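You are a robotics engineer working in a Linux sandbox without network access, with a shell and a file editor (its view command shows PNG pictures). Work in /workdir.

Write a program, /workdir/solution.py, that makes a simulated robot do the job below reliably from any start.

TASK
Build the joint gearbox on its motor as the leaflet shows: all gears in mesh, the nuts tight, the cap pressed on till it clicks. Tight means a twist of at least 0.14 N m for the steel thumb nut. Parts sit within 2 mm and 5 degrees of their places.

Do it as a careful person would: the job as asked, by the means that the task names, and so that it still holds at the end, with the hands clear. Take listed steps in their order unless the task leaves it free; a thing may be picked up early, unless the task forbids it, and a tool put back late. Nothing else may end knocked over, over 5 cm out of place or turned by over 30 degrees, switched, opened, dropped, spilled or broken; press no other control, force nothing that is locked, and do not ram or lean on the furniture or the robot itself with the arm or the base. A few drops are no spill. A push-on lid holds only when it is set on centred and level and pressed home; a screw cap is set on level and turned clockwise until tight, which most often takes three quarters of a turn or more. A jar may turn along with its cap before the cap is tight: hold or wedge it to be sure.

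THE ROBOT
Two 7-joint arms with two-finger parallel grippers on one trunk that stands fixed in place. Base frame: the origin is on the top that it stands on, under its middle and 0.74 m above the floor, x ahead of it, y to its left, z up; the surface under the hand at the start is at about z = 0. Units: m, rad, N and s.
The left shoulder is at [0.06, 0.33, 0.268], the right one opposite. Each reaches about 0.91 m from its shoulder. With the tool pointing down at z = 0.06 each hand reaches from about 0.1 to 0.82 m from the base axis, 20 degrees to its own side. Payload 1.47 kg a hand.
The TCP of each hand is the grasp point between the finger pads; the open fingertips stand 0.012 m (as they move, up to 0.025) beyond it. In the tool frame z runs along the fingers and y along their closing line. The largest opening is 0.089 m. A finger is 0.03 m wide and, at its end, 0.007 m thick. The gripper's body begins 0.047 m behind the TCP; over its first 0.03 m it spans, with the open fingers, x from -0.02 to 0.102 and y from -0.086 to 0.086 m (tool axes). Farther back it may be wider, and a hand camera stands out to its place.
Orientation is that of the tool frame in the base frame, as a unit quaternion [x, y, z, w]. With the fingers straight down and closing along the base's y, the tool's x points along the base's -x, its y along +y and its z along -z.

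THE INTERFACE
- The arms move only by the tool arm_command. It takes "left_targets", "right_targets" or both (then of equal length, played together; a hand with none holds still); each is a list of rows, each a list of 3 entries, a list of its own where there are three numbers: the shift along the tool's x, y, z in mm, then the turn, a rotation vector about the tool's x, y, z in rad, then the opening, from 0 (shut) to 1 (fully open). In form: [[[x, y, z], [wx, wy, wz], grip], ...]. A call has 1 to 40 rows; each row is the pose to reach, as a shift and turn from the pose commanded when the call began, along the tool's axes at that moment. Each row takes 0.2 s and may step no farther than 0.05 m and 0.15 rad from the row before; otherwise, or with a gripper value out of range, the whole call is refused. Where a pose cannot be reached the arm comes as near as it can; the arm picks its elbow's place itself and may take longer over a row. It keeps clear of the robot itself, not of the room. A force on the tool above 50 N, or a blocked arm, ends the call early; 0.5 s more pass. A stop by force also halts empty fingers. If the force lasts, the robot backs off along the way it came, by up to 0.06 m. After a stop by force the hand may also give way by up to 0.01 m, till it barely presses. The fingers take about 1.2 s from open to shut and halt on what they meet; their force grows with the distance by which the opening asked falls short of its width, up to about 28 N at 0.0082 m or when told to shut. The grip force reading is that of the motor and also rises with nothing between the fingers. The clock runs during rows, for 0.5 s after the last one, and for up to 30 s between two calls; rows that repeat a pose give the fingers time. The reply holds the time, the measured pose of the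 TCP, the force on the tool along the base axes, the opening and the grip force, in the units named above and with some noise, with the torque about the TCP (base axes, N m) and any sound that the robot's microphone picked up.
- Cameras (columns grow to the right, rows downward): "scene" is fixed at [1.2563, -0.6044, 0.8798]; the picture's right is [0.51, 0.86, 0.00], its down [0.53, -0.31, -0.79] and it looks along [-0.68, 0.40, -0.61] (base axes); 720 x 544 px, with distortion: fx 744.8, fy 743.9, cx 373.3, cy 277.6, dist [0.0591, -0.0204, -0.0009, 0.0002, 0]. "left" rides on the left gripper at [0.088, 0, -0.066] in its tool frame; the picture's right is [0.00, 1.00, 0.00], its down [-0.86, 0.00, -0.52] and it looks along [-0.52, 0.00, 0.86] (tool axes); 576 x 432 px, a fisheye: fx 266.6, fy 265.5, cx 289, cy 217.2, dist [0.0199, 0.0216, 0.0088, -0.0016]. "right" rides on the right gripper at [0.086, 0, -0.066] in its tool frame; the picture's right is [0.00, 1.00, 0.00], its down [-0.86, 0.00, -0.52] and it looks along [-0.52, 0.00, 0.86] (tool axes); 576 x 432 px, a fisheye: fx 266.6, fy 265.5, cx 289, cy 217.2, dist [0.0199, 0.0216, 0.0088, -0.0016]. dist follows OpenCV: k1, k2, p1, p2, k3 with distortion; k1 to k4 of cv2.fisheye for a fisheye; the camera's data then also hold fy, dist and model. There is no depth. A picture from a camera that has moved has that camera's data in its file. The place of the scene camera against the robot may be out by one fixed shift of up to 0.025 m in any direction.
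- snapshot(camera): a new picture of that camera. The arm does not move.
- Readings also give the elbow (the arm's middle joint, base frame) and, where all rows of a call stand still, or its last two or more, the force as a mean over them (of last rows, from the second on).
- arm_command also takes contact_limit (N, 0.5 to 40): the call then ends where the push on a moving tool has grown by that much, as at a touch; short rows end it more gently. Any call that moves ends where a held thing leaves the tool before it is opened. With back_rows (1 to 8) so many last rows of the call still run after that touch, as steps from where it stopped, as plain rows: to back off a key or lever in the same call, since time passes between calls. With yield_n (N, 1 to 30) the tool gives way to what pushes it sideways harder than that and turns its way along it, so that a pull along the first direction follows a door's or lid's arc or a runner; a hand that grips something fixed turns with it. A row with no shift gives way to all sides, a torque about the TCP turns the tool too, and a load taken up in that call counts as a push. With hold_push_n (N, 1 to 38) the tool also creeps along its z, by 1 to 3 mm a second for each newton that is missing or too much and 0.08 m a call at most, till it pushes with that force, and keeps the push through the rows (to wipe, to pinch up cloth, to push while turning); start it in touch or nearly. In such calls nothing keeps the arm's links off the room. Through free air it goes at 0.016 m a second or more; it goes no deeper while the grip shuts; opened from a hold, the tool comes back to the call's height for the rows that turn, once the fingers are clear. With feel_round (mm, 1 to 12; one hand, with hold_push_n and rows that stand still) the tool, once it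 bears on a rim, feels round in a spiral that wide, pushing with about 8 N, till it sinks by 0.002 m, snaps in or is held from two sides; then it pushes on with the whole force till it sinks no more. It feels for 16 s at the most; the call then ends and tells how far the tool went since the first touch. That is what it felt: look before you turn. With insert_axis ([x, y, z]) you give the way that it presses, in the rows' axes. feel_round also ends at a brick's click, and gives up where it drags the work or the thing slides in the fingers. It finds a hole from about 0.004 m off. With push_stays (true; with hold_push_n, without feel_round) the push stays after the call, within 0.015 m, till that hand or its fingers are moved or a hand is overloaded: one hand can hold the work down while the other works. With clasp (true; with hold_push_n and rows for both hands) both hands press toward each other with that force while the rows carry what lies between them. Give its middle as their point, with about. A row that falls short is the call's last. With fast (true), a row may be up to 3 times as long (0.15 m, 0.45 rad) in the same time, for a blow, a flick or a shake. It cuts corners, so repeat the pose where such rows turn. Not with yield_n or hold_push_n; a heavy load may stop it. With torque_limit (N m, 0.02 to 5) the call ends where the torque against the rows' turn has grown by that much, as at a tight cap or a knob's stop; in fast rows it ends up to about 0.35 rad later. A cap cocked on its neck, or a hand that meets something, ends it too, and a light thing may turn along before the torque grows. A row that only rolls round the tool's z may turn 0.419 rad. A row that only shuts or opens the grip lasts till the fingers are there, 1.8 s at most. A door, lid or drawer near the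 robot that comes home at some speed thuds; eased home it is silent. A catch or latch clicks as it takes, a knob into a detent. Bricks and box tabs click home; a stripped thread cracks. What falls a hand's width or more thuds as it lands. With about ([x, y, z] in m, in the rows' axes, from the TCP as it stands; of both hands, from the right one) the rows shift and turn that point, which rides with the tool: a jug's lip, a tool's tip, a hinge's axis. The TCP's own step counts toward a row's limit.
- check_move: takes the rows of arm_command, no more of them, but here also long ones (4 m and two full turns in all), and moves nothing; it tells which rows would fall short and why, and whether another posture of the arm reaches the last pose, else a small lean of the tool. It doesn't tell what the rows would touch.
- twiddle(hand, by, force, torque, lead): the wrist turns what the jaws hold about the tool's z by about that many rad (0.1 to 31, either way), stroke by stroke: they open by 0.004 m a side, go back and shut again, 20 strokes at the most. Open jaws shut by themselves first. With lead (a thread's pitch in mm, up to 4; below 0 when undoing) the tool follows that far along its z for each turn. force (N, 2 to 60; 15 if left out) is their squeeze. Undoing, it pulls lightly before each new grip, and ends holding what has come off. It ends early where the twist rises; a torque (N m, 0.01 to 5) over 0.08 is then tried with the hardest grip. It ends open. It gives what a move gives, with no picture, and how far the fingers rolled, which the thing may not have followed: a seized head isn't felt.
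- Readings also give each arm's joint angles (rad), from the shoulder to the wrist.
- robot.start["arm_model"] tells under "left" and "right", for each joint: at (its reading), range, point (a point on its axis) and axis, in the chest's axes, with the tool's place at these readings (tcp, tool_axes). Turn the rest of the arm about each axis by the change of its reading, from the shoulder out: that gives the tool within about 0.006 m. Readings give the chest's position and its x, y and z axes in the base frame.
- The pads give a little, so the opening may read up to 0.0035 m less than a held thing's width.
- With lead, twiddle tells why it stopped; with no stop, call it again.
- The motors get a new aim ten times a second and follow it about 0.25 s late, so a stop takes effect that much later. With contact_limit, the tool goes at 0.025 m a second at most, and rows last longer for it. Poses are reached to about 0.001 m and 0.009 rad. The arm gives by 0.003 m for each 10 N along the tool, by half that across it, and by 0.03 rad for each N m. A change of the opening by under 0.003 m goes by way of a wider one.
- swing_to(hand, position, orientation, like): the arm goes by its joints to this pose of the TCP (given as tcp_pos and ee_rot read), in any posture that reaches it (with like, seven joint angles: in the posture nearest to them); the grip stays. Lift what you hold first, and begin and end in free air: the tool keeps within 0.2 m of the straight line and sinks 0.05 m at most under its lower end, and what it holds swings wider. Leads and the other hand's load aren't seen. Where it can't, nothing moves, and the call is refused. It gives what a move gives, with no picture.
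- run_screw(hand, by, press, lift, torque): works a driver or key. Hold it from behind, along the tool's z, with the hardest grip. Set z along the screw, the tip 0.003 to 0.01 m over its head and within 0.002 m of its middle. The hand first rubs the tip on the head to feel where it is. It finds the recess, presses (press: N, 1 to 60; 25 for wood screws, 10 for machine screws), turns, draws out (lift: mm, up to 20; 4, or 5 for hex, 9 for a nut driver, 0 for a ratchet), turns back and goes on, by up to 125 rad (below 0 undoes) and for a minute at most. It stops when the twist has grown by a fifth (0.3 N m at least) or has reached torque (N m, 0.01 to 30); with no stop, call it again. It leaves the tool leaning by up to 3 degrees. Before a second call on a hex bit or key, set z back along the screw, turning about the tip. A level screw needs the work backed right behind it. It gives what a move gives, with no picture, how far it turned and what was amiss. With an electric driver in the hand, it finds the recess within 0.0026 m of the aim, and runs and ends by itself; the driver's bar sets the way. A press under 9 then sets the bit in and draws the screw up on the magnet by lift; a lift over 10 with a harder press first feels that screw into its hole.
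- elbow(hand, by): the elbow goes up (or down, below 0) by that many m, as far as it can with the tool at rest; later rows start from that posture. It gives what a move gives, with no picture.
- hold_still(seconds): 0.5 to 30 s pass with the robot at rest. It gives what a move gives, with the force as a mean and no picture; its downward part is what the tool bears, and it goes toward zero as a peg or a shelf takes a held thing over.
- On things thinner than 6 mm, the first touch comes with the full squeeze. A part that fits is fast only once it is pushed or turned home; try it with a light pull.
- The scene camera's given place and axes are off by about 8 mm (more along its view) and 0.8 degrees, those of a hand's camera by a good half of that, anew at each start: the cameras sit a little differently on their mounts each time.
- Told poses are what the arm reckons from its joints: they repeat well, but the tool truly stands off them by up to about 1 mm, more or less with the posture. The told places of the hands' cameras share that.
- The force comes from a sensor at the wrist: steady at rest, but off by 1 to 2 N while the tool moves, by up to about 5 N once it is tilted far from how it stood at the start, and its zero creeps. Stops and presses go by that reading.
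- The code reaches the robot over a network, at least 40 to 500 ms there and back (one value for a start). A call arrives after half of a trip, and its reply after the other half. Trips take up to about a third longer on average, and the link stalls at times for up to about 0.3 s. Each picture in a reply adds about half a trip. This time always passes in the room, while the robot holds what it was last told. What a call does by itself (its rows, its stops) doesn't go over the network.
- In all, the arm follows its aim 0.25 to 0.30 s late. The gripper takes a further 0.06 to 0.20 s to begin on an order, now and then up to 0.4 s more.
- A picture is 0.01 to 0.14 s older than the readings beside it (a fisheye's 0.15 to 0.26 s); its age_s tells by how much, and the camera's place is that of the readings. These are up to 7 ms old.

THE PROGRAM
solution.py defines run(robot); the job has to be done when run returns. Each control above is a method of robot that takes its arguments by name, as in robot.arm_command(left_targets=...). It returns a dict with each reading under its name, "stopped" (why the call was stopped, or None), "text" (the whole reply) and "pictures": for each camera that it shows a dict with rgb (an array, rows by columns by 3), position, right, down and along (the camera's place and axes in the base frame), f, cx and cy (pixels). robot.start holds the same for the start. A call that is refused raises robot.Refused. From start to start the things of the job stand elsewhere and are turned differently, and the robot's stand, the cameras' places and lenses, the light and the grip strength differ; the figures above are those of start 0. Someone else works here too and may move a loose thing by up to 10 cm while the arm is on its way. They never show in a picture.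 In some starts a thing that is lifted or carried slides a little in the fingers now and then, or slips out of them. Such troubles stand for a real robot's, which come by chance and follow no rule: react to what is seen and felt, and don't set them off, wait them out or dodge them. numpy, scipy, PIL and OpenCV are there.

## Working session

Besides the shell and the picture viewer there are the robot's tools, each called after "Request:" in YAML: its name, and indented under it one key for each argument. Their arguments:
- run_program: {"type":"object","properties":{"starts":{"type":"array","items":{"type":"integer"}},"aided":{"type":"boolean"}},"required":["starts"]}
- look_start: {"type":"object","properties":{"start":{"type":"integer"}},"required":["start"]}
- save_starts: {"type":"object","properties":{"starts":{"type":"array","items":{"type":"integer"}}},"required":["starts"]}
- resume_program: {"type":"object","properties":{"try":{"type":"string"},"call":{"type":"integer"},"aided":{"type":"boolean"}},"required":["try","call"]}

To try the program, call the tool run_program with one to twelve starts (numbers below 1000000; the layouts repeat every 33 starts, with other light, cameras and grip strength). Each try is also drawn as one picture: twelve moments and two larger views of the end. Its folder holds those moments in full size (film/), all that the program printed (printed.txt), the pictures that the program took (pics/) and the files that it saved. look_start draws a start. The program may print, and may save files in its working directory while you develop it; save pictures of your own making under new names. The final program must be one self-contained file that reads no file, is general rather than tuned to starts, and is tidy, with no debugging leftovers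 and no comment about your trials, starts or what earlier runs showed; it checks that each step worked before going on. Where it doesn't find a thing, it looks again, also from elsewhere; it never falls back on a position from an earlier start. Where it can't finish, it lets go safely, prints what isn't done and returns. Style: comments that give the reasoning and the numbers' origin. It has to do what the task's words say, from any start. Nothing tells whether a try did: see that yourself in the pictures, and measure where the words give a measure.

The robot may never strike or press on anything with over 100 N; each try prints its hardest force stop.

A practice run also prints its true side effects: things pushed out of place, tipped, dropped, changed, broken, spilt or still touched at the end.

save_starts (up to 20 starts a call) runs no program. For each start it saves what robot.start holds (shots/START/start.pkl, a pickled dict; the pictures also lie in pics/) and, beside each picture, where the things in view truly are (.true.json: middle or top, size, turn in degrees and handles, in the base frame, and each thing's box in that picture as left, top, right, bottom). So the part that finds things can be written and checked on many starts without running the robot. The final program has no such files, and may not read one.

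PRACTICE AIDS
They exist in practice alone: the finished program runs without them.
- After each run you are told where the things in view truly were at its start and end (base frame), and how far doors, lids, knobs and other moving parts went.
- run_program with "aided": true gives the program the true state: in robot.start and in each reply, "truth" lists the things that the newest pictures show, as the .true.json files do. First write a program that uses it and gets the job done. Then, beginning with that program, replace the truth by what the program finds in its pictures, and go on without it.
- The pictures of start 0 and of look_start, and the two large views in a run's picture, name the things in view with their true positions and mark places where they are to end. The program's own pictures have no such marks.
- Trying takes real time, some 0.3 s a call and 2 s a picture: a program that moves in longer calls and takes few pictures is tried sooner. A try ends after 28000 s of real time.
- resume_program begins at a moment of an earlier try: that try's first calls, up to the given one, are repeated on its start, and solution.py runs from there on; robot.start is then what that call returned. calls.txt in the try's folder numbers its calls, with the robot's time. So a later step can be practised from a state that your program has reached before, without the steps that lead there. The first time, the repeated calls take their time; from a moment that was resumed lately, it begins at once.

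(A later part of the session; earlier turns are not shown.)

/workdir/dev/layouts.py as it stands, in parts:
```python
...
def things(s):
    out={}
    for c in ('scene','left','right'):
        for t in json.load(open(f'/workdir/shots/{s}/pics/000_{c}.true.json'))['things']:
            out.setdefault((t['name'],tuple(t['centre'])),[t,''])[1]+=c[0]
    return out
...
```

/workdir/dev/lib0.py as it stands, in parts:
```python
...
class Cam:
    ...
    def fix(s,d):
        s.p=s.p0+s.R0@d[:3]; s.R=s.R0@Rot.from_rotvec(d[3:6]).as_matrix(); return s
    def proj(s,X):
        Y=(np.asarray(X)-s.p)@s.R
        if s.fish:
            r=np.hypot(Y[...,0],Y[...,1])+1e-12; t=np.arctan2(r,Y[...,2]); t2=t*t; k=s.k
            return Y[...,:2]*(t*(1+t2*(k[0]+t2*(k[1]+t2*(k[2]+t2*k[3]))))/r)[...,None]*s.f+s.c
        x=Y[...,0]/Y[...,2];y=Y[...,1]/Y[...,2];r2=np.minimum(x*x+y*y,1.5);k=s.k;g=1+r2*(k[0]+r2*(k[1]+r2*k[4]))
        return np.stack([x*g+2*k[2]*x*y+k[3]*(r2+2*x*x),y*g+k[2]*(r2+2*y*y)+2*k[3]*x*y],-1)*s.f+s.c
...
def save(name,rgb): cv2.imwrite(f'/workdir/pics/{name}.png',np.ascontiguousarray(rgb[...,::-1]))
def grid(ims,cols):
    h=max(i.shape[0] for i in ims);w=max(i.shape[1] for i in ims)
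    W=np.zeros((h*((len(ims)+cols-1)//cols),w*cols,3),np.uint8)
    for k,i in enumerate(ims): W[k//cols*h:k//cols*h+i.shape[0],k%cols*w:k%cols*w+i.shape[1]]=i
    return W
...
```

```bash
cd /workdir/dev; cat > arm0.py <<'E'
from lib0 import *
from layouts import things
def truecam(s,c='scene'):
    d=pickle.load(open(f'/workdir/shots/{s}/start.pkl','rb')); cam=Cam(d['pictures'][c])
    T=[t for t in json.load(open(f'/workdir/shots/{s}/pics/000_{c}.true.json'))['things'] if t['size'][0]<.05]
    X=np.array([t['centre'] for t in T]); u=np.array([[(t['box'][0]+t['box'][2])/2,(t['box'][1]+t['box'][3])/2] for t in T])
    r=least_squares(lambda x:np.r_[(cam.fix(x).proj(X)-u).ravel(),x[:3]/.03,x[3:]/.014],np.zeros(6)); cam.fix(r.x)
    return d,cam,r.x
def skeleton(m):
    P=np.array(m['point'])+[0,0,.268]; A=np.array(m['axis']); return P,A,np.array(m['tcp'])+[0,0,.268],np.array(m['tool_axes']).T
if __name__=='__main__':
    for s in (0,1):
        d=pickle.load(open(f'/workdir/shots/{s}/start.pkl','rb'))
        for h in ('left','right'):
            m=d['arm_model'][h]; P,A,t,Rt=skeleton(m); q=m['at']
            # undo the joints from the wrist inwards to get the zero pose
            P=P.copy();A=A.copy()
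            for j in range(6,-1,-1):
                R=Rot.from_rotvec(-q[j]*A[j]/np.linalg.norm(A[j])).as_matrix()
                P[j+1:]=(P[j+1:]-P[j])@R.T+P[j]; A[j+1:]=A[j+1:]@R.T; t=R@(t-P[j])+P[j]; Rt=R@Rt
            print(h); print(np.c_[P,A]); print(t,Rt.T.ravel())
    ims=[]
    for s in (15,10,0,7,2,11):
        d,cam,x=truecam(s); print(s,x)
        im=cv2.resize(cam.rgb,None,fx=1.3,fy=1.3)
        f=lambda X:tuple((cam.proj(X)*1.3).astype(int).tolist())
        for h in ('left','right'):
            P,A,t,Rt=skeleton(d['arm_model'][h]); pts=[P[0]*[1,1,0],P[0],P[2],P[3],P[4],P[6],t]
            for a,b in zip(pts,pts[1:]): cv2.line(im,f(a),f(b),(255,0,0),1)
            for j in (1,3,5): cv2.line(im,f(P[j]),f(P[j]+.1*A[j]),(0,160,0),2); cv2.line(im,f(P[j]),f(P[j]-.1*A[j]),(0,0,255),2)
        ims.append(im)
    save('a',grid(ims,2))
E
python3 arm0.py
```

```text
left
[[ 0.06    0.33    0.268   0.      0.     -1.    ]
 [ 0.06    0.33    0.268   0.0001  1.      0.    ]
 [ 0.06    0.33    0.5611 -0.     -0.0001 -1.    ]
 [ 0.1125  0.33    0.561   0.      1.     -0.    ]
 [ 0.035   0.33    0.9034  0.     -0.     -1.    ]
 [ 0.035   0.33    0.9034 -0.0001  1.      0.    ]
 [-0.0411  0.33    1.0004  0.     -0.0001 -1.    ]]
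[-0.0411  0.3299  1.1502] [-1.     -0.0001 -0.      0.0001 -1.      0.0001 -0.      0.0001  1.    ]
right
[[ 0.06   -0.33    0.268   0.      0.      1.    ]
 [ 0.06   -0.33    0.268   0.0001  1.      0.    ]
 [ 0.0601 -0.33    0.5611  0.0001 -0.      1.    ]
 [ 0.1125 -0.33    0.5611  0.      1.      0.    ]
 [ 0.0351 -0.33    0.9036  0.0001  0.0001  1.    ]
 [ 0.0351 -0.33    0.9036  0.      1.     -0.    ]
 [-0.0409 -0.33    1.0006  0.0001  0.      1.    ]]
[-0.0408 -0.3301  1.1504] [-1.      0.0001  0.0001 -0.0001 -1.      0.      0.0001  0.      1.    ]
left
[[ 0.06    0.33    0.268   0.      0.     -1.    ]
 [ 0.06    0.33    0.268  -0.0001  1.      0.    ]
 [ 0.0599  0.33    0.561   0.0001 -0.     -1.    ]
 [ 0.1125  0.33    0.561  -0.      1.     -0.    ]
 [ 0.035   0.33    0.9035 -0.0001  0.     -1.    ]
 [ 0.035   0.33    0.9035  0.      1.      0.    ]
 [-0.0411  0.33    1.0005 -0.      0.     -1.    ]]
[-0.0411  0.33    1.1503] [-1.      0.0001  0.     -0.0001 -1.     -0.      0.     -0.      1.    ]
right
[[ 0.06   -0.33    0.268   0.      0.      1.    ]
 [ 0.06   -0.33    0.268   0.0001  1.      0.    ]
 [ 0.06   -0.33    0.561  -0.0001 -0.      1.    ]
 [ 0.1125 -0.33    0.561   0.0001  1.      0.    ]
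 [ 0.035  -0.33    0.9036 -0.0002 -0.      1.    ]
 [ 0.035  -0.33    0.9036  0.0001  1.      0.0001]
 [-0.041  -0.33    1.0005 -0.0001 -0.0001  1.    ]]
[-0.041  -0.3301  1.1503] [-1.      0.     -0.0001 -0.     -1.     -0.0001 -0.0001 -0.0001  1.    ]Traceback (most recent call last):
  File "/workdir/dev/arm0.py", line 24, in <module>
    d,cam,x=truecam(s); print(s,x)
            ~~~~~~~^^^
  File "/workdir/dev/arm0.py", line 6, in truecam
    X=np.array([t['centre'] for t in T]); u=np.array([[(t['box'][0]+t['box'][2])/2,(t['box'][1]+t['box'][3])/2] for t in T])
                                                        ~^^^^^^^
KeyError: 'box'
```

View /workdir/pics/a.png

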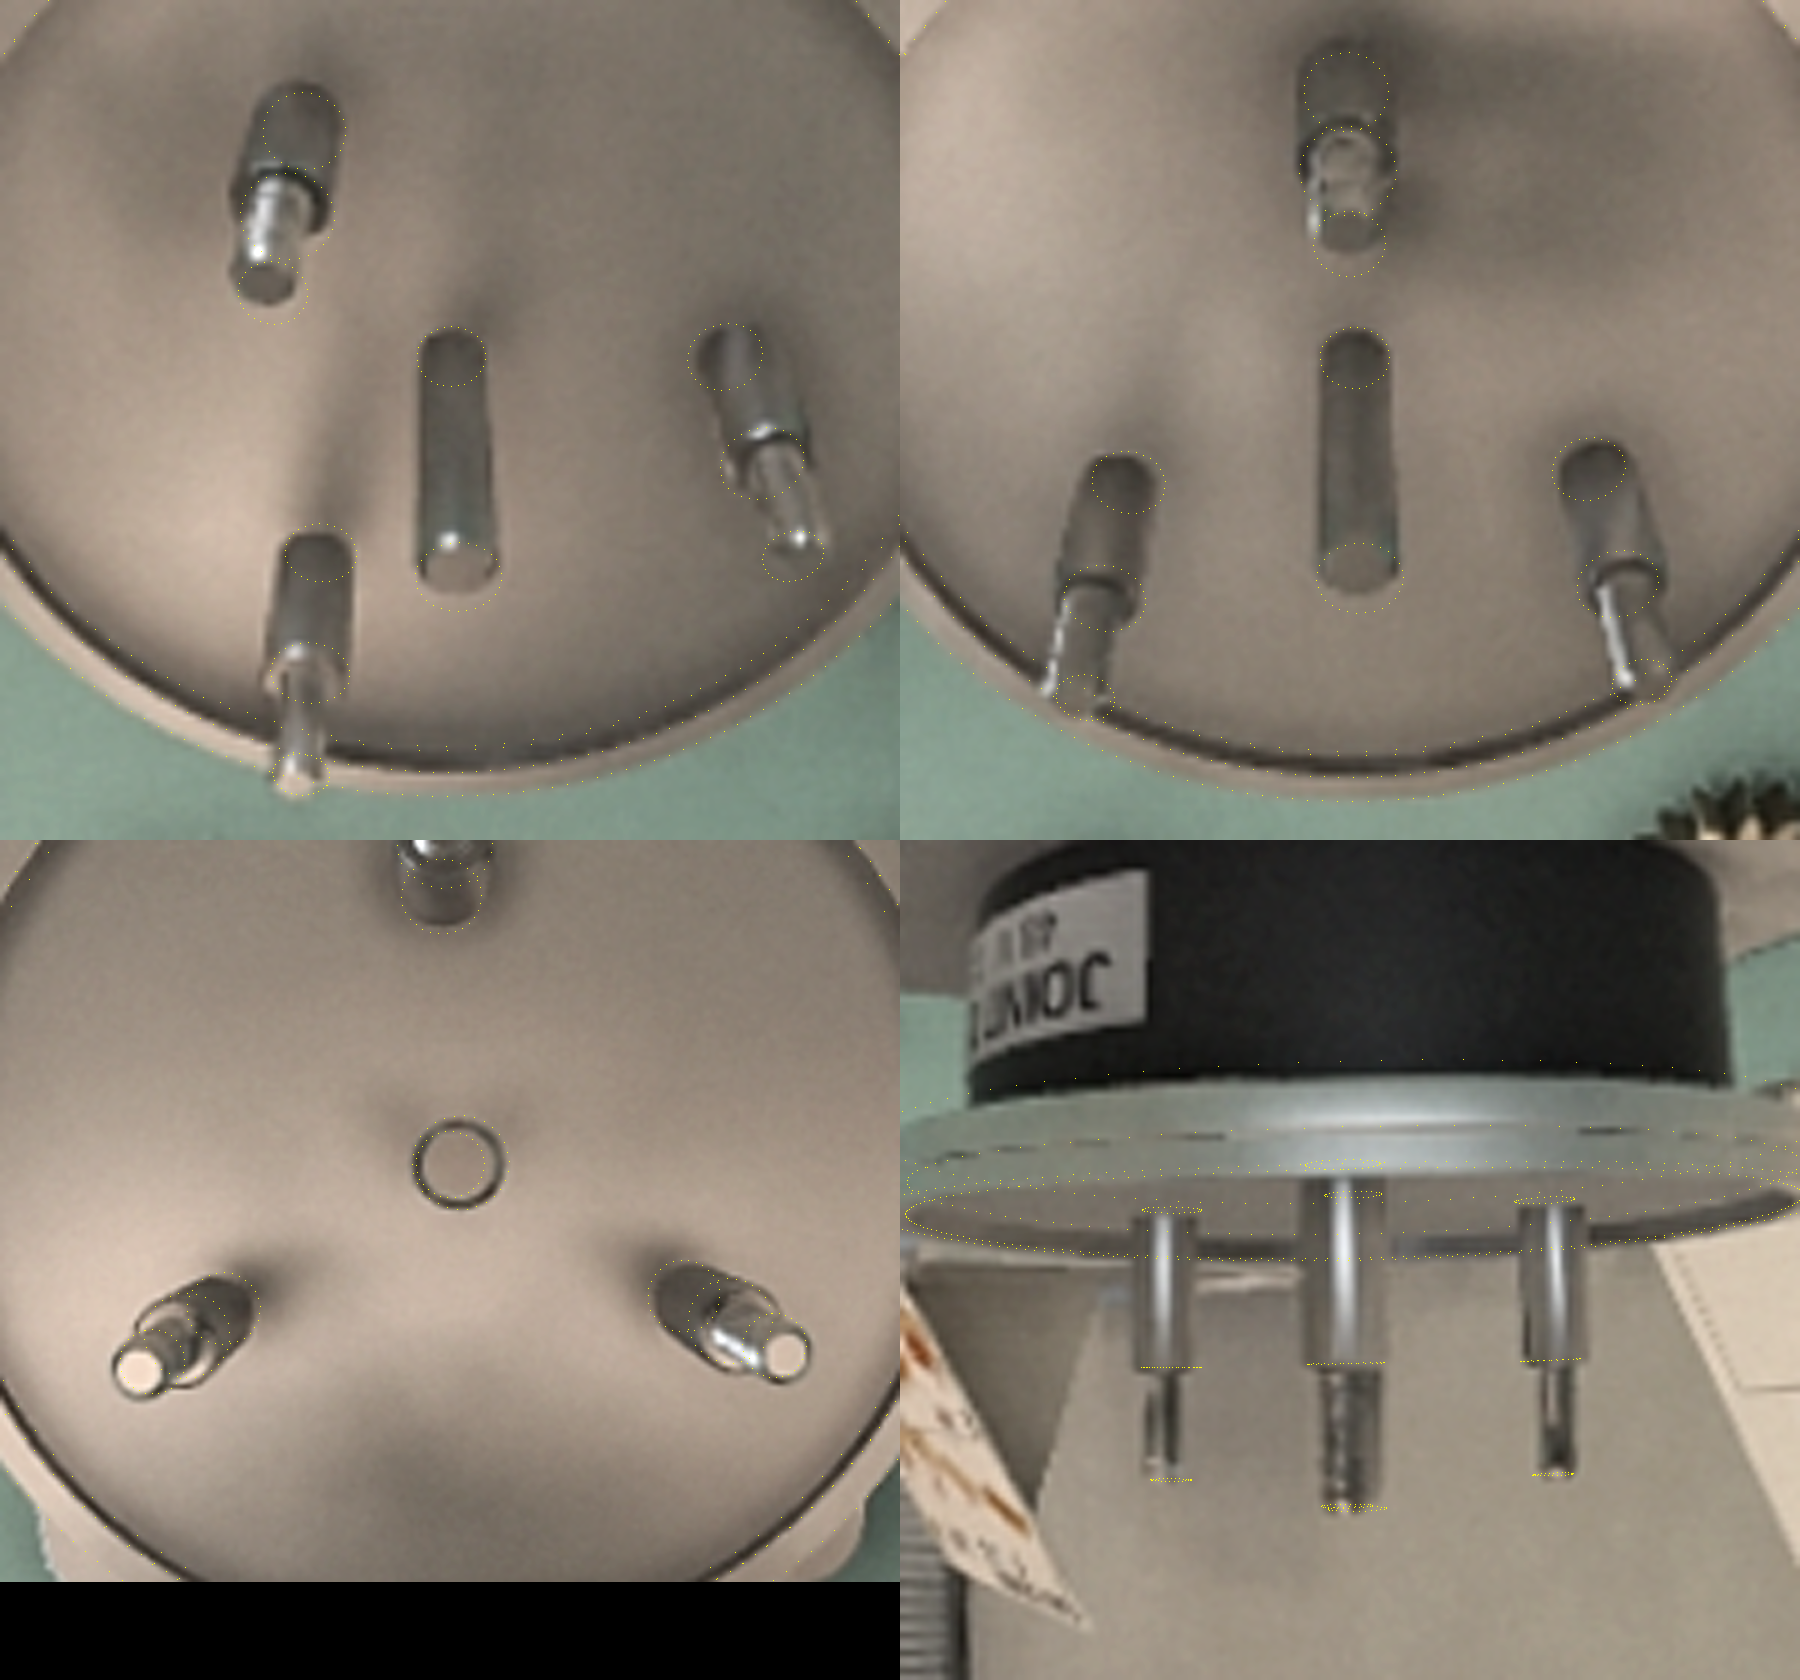

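```bash
cd /workdir/dev; sed -i "s/if t\['size'\]\[0\]<.05\]/if t['size'][0]<.05 and 'box' in t]/" arm0.py; cat > arm1.py <<'E'
from arm0 import *
PT=np.array([[0,0,0],[0,0,0],[0,0,.293],[.0525,0,.293],[-.025,0,.6355],[-.025,0,.6355],[-.101,0,.7325]])
def frames(h,q):
    sg=-1 if h=='left' else 1; R=np.eye(3); t=np.array([.06,-.33*sg,.268]); out=[(R,t)]
    for j in range(7):
        Rj=Rot.from_rotvec(q[j]*np.array([0,0,sg] if j%2==0 else [0,1,0])).as_matrix()
        t=t+R@(PT[j]-Rj@PT[j]); R=R@Rj; out.append((R,t))
    return out
CAPS=[(0,(0,0,-.22),(0,0,-.1),.05),
 (1,(0,0,-.1),(0,.0,0),.05),(1,(0,0,0),(0,.03,0),.05),
 (2,(0,.07,0),(0,.06,.06),.05),(2,(0,.06,.06),(0,0,.17),.047),
 (3,(0,0,.17),(.0525,0,.293),.045),(3,(.0525,0,.293),(.0525,-.03,.293),.045),
 (4,(.0525,-.07,.293),(-.025,-.06,.35),.045),(4,(-.025,-.06,.35),(-.025,0,.45),.045),
 (5,(-.025,0,.45),(-.025,.05,.6),.04),(5,(-.025,.05,.6),(-.025,.05,.6355),.04),
 (6,(-.025,0,.6355),(-.101,0,.6355),.045),(6,(-.101,0,.61),(-.101,0,.72),.04),
 (7,(-.101,0,.74),(-.101,0,.81),.04)]
import sys
def draw(im,cam,sc,F,caps,col=(255,0,0)):
    for l,a,b,r in caps:
        m=np.zeros(im.shape[:2],np.uint8)
        for t in np.linspace(0,1,12):
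            X=F[l][0]@(np.array(a)*(1-t)+np.array(b)*t)+F[l][1]; d=X-cam.p
            if d@cam.R[:,2]<.15: continue
            e1=np.cross(d,[0,0,1]);e1/=np.linalg.norm(e1);e2=np.cross(d,e1);e2/=np.linalg.norm(e2)
            an=np.linspace(0,6.283,20)[:,None]; cv2.fillConvexPoly(m,(cam.proj(X+r*(np.cos(an)*e1+np.sin(an)*e2))*sc).astype(np.int32),1)
        cs,_=cv2.findContours(m,cv2.RETR_EXTERNAL,cv2.CHAIN_APPROX_NONE); cv2.drawContours(im,cs,-1,[(255,0,0),(0,130,0),(0,0,255),(255,0,255)][l%4],1)
if __name__=='__main__':
    ims=[]
    for s in map(int,sys.argv[1:]):
        d,cam,x=truecam(s); im=cam.rgb.copy()
        for h in ('left','right'): draw(im,cam,1,frames(h,d[h+'_joint angles']),CAPS)
        ims.append(im)
    save('a',grid(ims,3))
E
python3 arm1.py 15 10 0 7 2 11
```

```text
(no output)
```

View /workdir/pics/a.png

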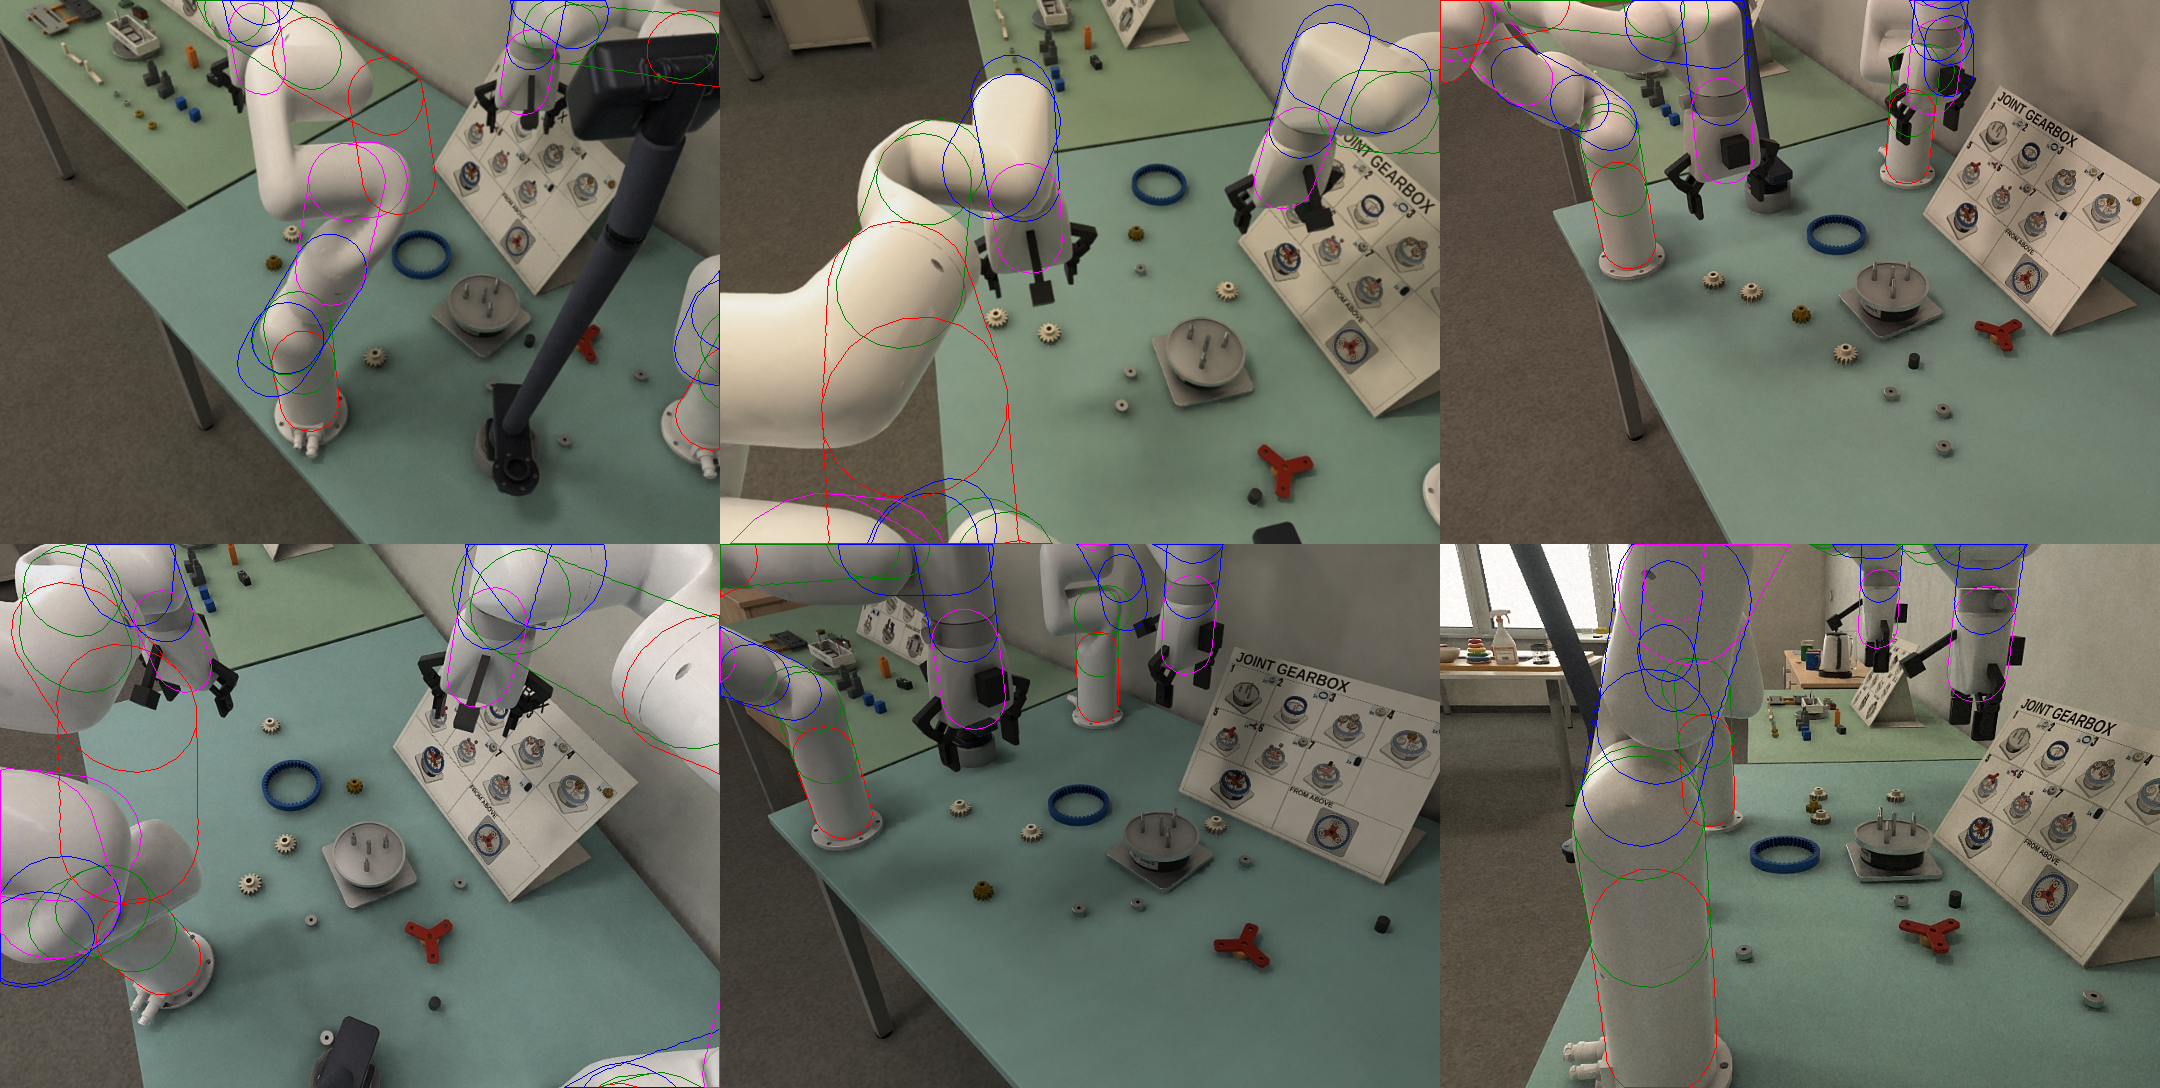

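```bash
cd /workdir/dev; cat > arm2.py <<'E'
from arm1 import *
CAPS=[(0,(0,0,-.22),(0,0,-.1),.05),
 (1,(0,0,-.1),(0,.0,0),.048),(1,(0,0.02,0),(0,-.02,0),.048),
 (2,(0,-.075,0),(0,-.07,.08),.048),(2,(0,-.07,.09),(0,0,.15),.047),
 (3,(0,0,.15),(0,0,.21),.045),(3,(0,0,.21),(.0525,-.02,.293),.045),(3,(.0525,-.025,.293),(.0525,.03,.293),.045),
 (4,(.0525,.075,.293),(-.025,.07,.37),.045),(4,(-.025,.07,.37),(-.025,0,.43),.045),
 (5,(-.025,0,.43),(-.025,0,.49),.042),(5,(-.025,0,.49),(-.025,.055,.58),.04),(5,(-.025,.055,.58),(-.025,.055,.6355),.038),
 (6,(-.025,-.005,.6355),(-.101,0,.6355),.042),(6,(-.101,0,.63),(-.101,0,.72),.04)]
T=lambda x,y,z:(-.101-x,-y,.8823+z)
CAPS+=[(7,T(0,0,-.15),T(0,0,-.12),.04),(7,T(0,-.02,-.085),T(0,.02,-.085),.036),(7,T(-.04,0,-.1),T(-.04,0,-.085),.022),(7,T(.04,0,-.115),T(.088,0,-.07),.008),(7,T(.09,0,-.07),T(.09,0,-.07),.02),
  (7,T(0,-.068,-.06),T(0,.068,-.06),.02),(7,T(0,.055,-.03),T(0,.052,0),.016),(7,T(0,-.055,-.03),T(0,-.052,0),.016)]
def tri(obs):
    A=0;b=0
    for cam,u in obs:
        d=cam.ray(u); M=np.eye(3)-np.outer(d,d); A=A+M; b=b+M@cam.p
    return np.linalg.solve(A,b)
POLE=[(0,(0,0,.02),(0,0,.04),.047),(0,(-.06,0,.1),(.03,0,.1),.03),(0,(0,0,.1),(-.06,0,.5),.02),(0,(-.06,0,.5),(-.1,0,.8),.02)]
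if __name__=='__main__':
    ims=[]
    for s in map(int,sys.argv[1:]):
        d,cam,x=truecam(s); im=cam.rgb.copy()
        for h in ('left','right'): draw(im,cam,1,frames(h,d[h+'_joint angles']),CAPS)
        draw(im,cam,1,[(np.eye(3),np.zeros(3))],POLE)
        TT=things(s); m=[t for (n,c),(t,v) in TT.items() if n=='joint motor'][0]; l=[t for (n,c),(t,v) in TT.items() if n=='gearbox leaflet'][0]
        def line(a,b,col):
            P=cam.proj(np.linspace(a,b,60)); ok=((np.linspace(a,b,60)-cam.p)@cam.R[:,2])>.2
            for u in P[ok]: cv2.circle(im,(int(u[0]),int(u[1])),1,col,-1)
        R=Rot.from_euler('z',m['yaw'],degrees=True).as_matrix(); c=np.array([*m['centre'][:2],0])
        line(c+R@[-1,.45,0],c+R@[1,.45,0],(255,255,0)); line(c+R@[-1,-.45,0],c+R@[1,-.45,0],(255,255,0))
        R=Rot.from_euler('z',l['yaw'],degrees=True).as_matrix(); c=np.array([*l['centre'][:2],0])
        pts=[c+R@p for p in ([-.21,-.0965,0],[.21,-.0965,0],[.21,.09,.265],[-.21,.09,.265])]
        for i in range(4): line(pts[i],pts[i-1],(0,255,255))
        ims.append(im)
    save('a',grid(ims,3))
E
python3 arm2.py 15 18 17 11 34 31
```

```text
(no output)
```

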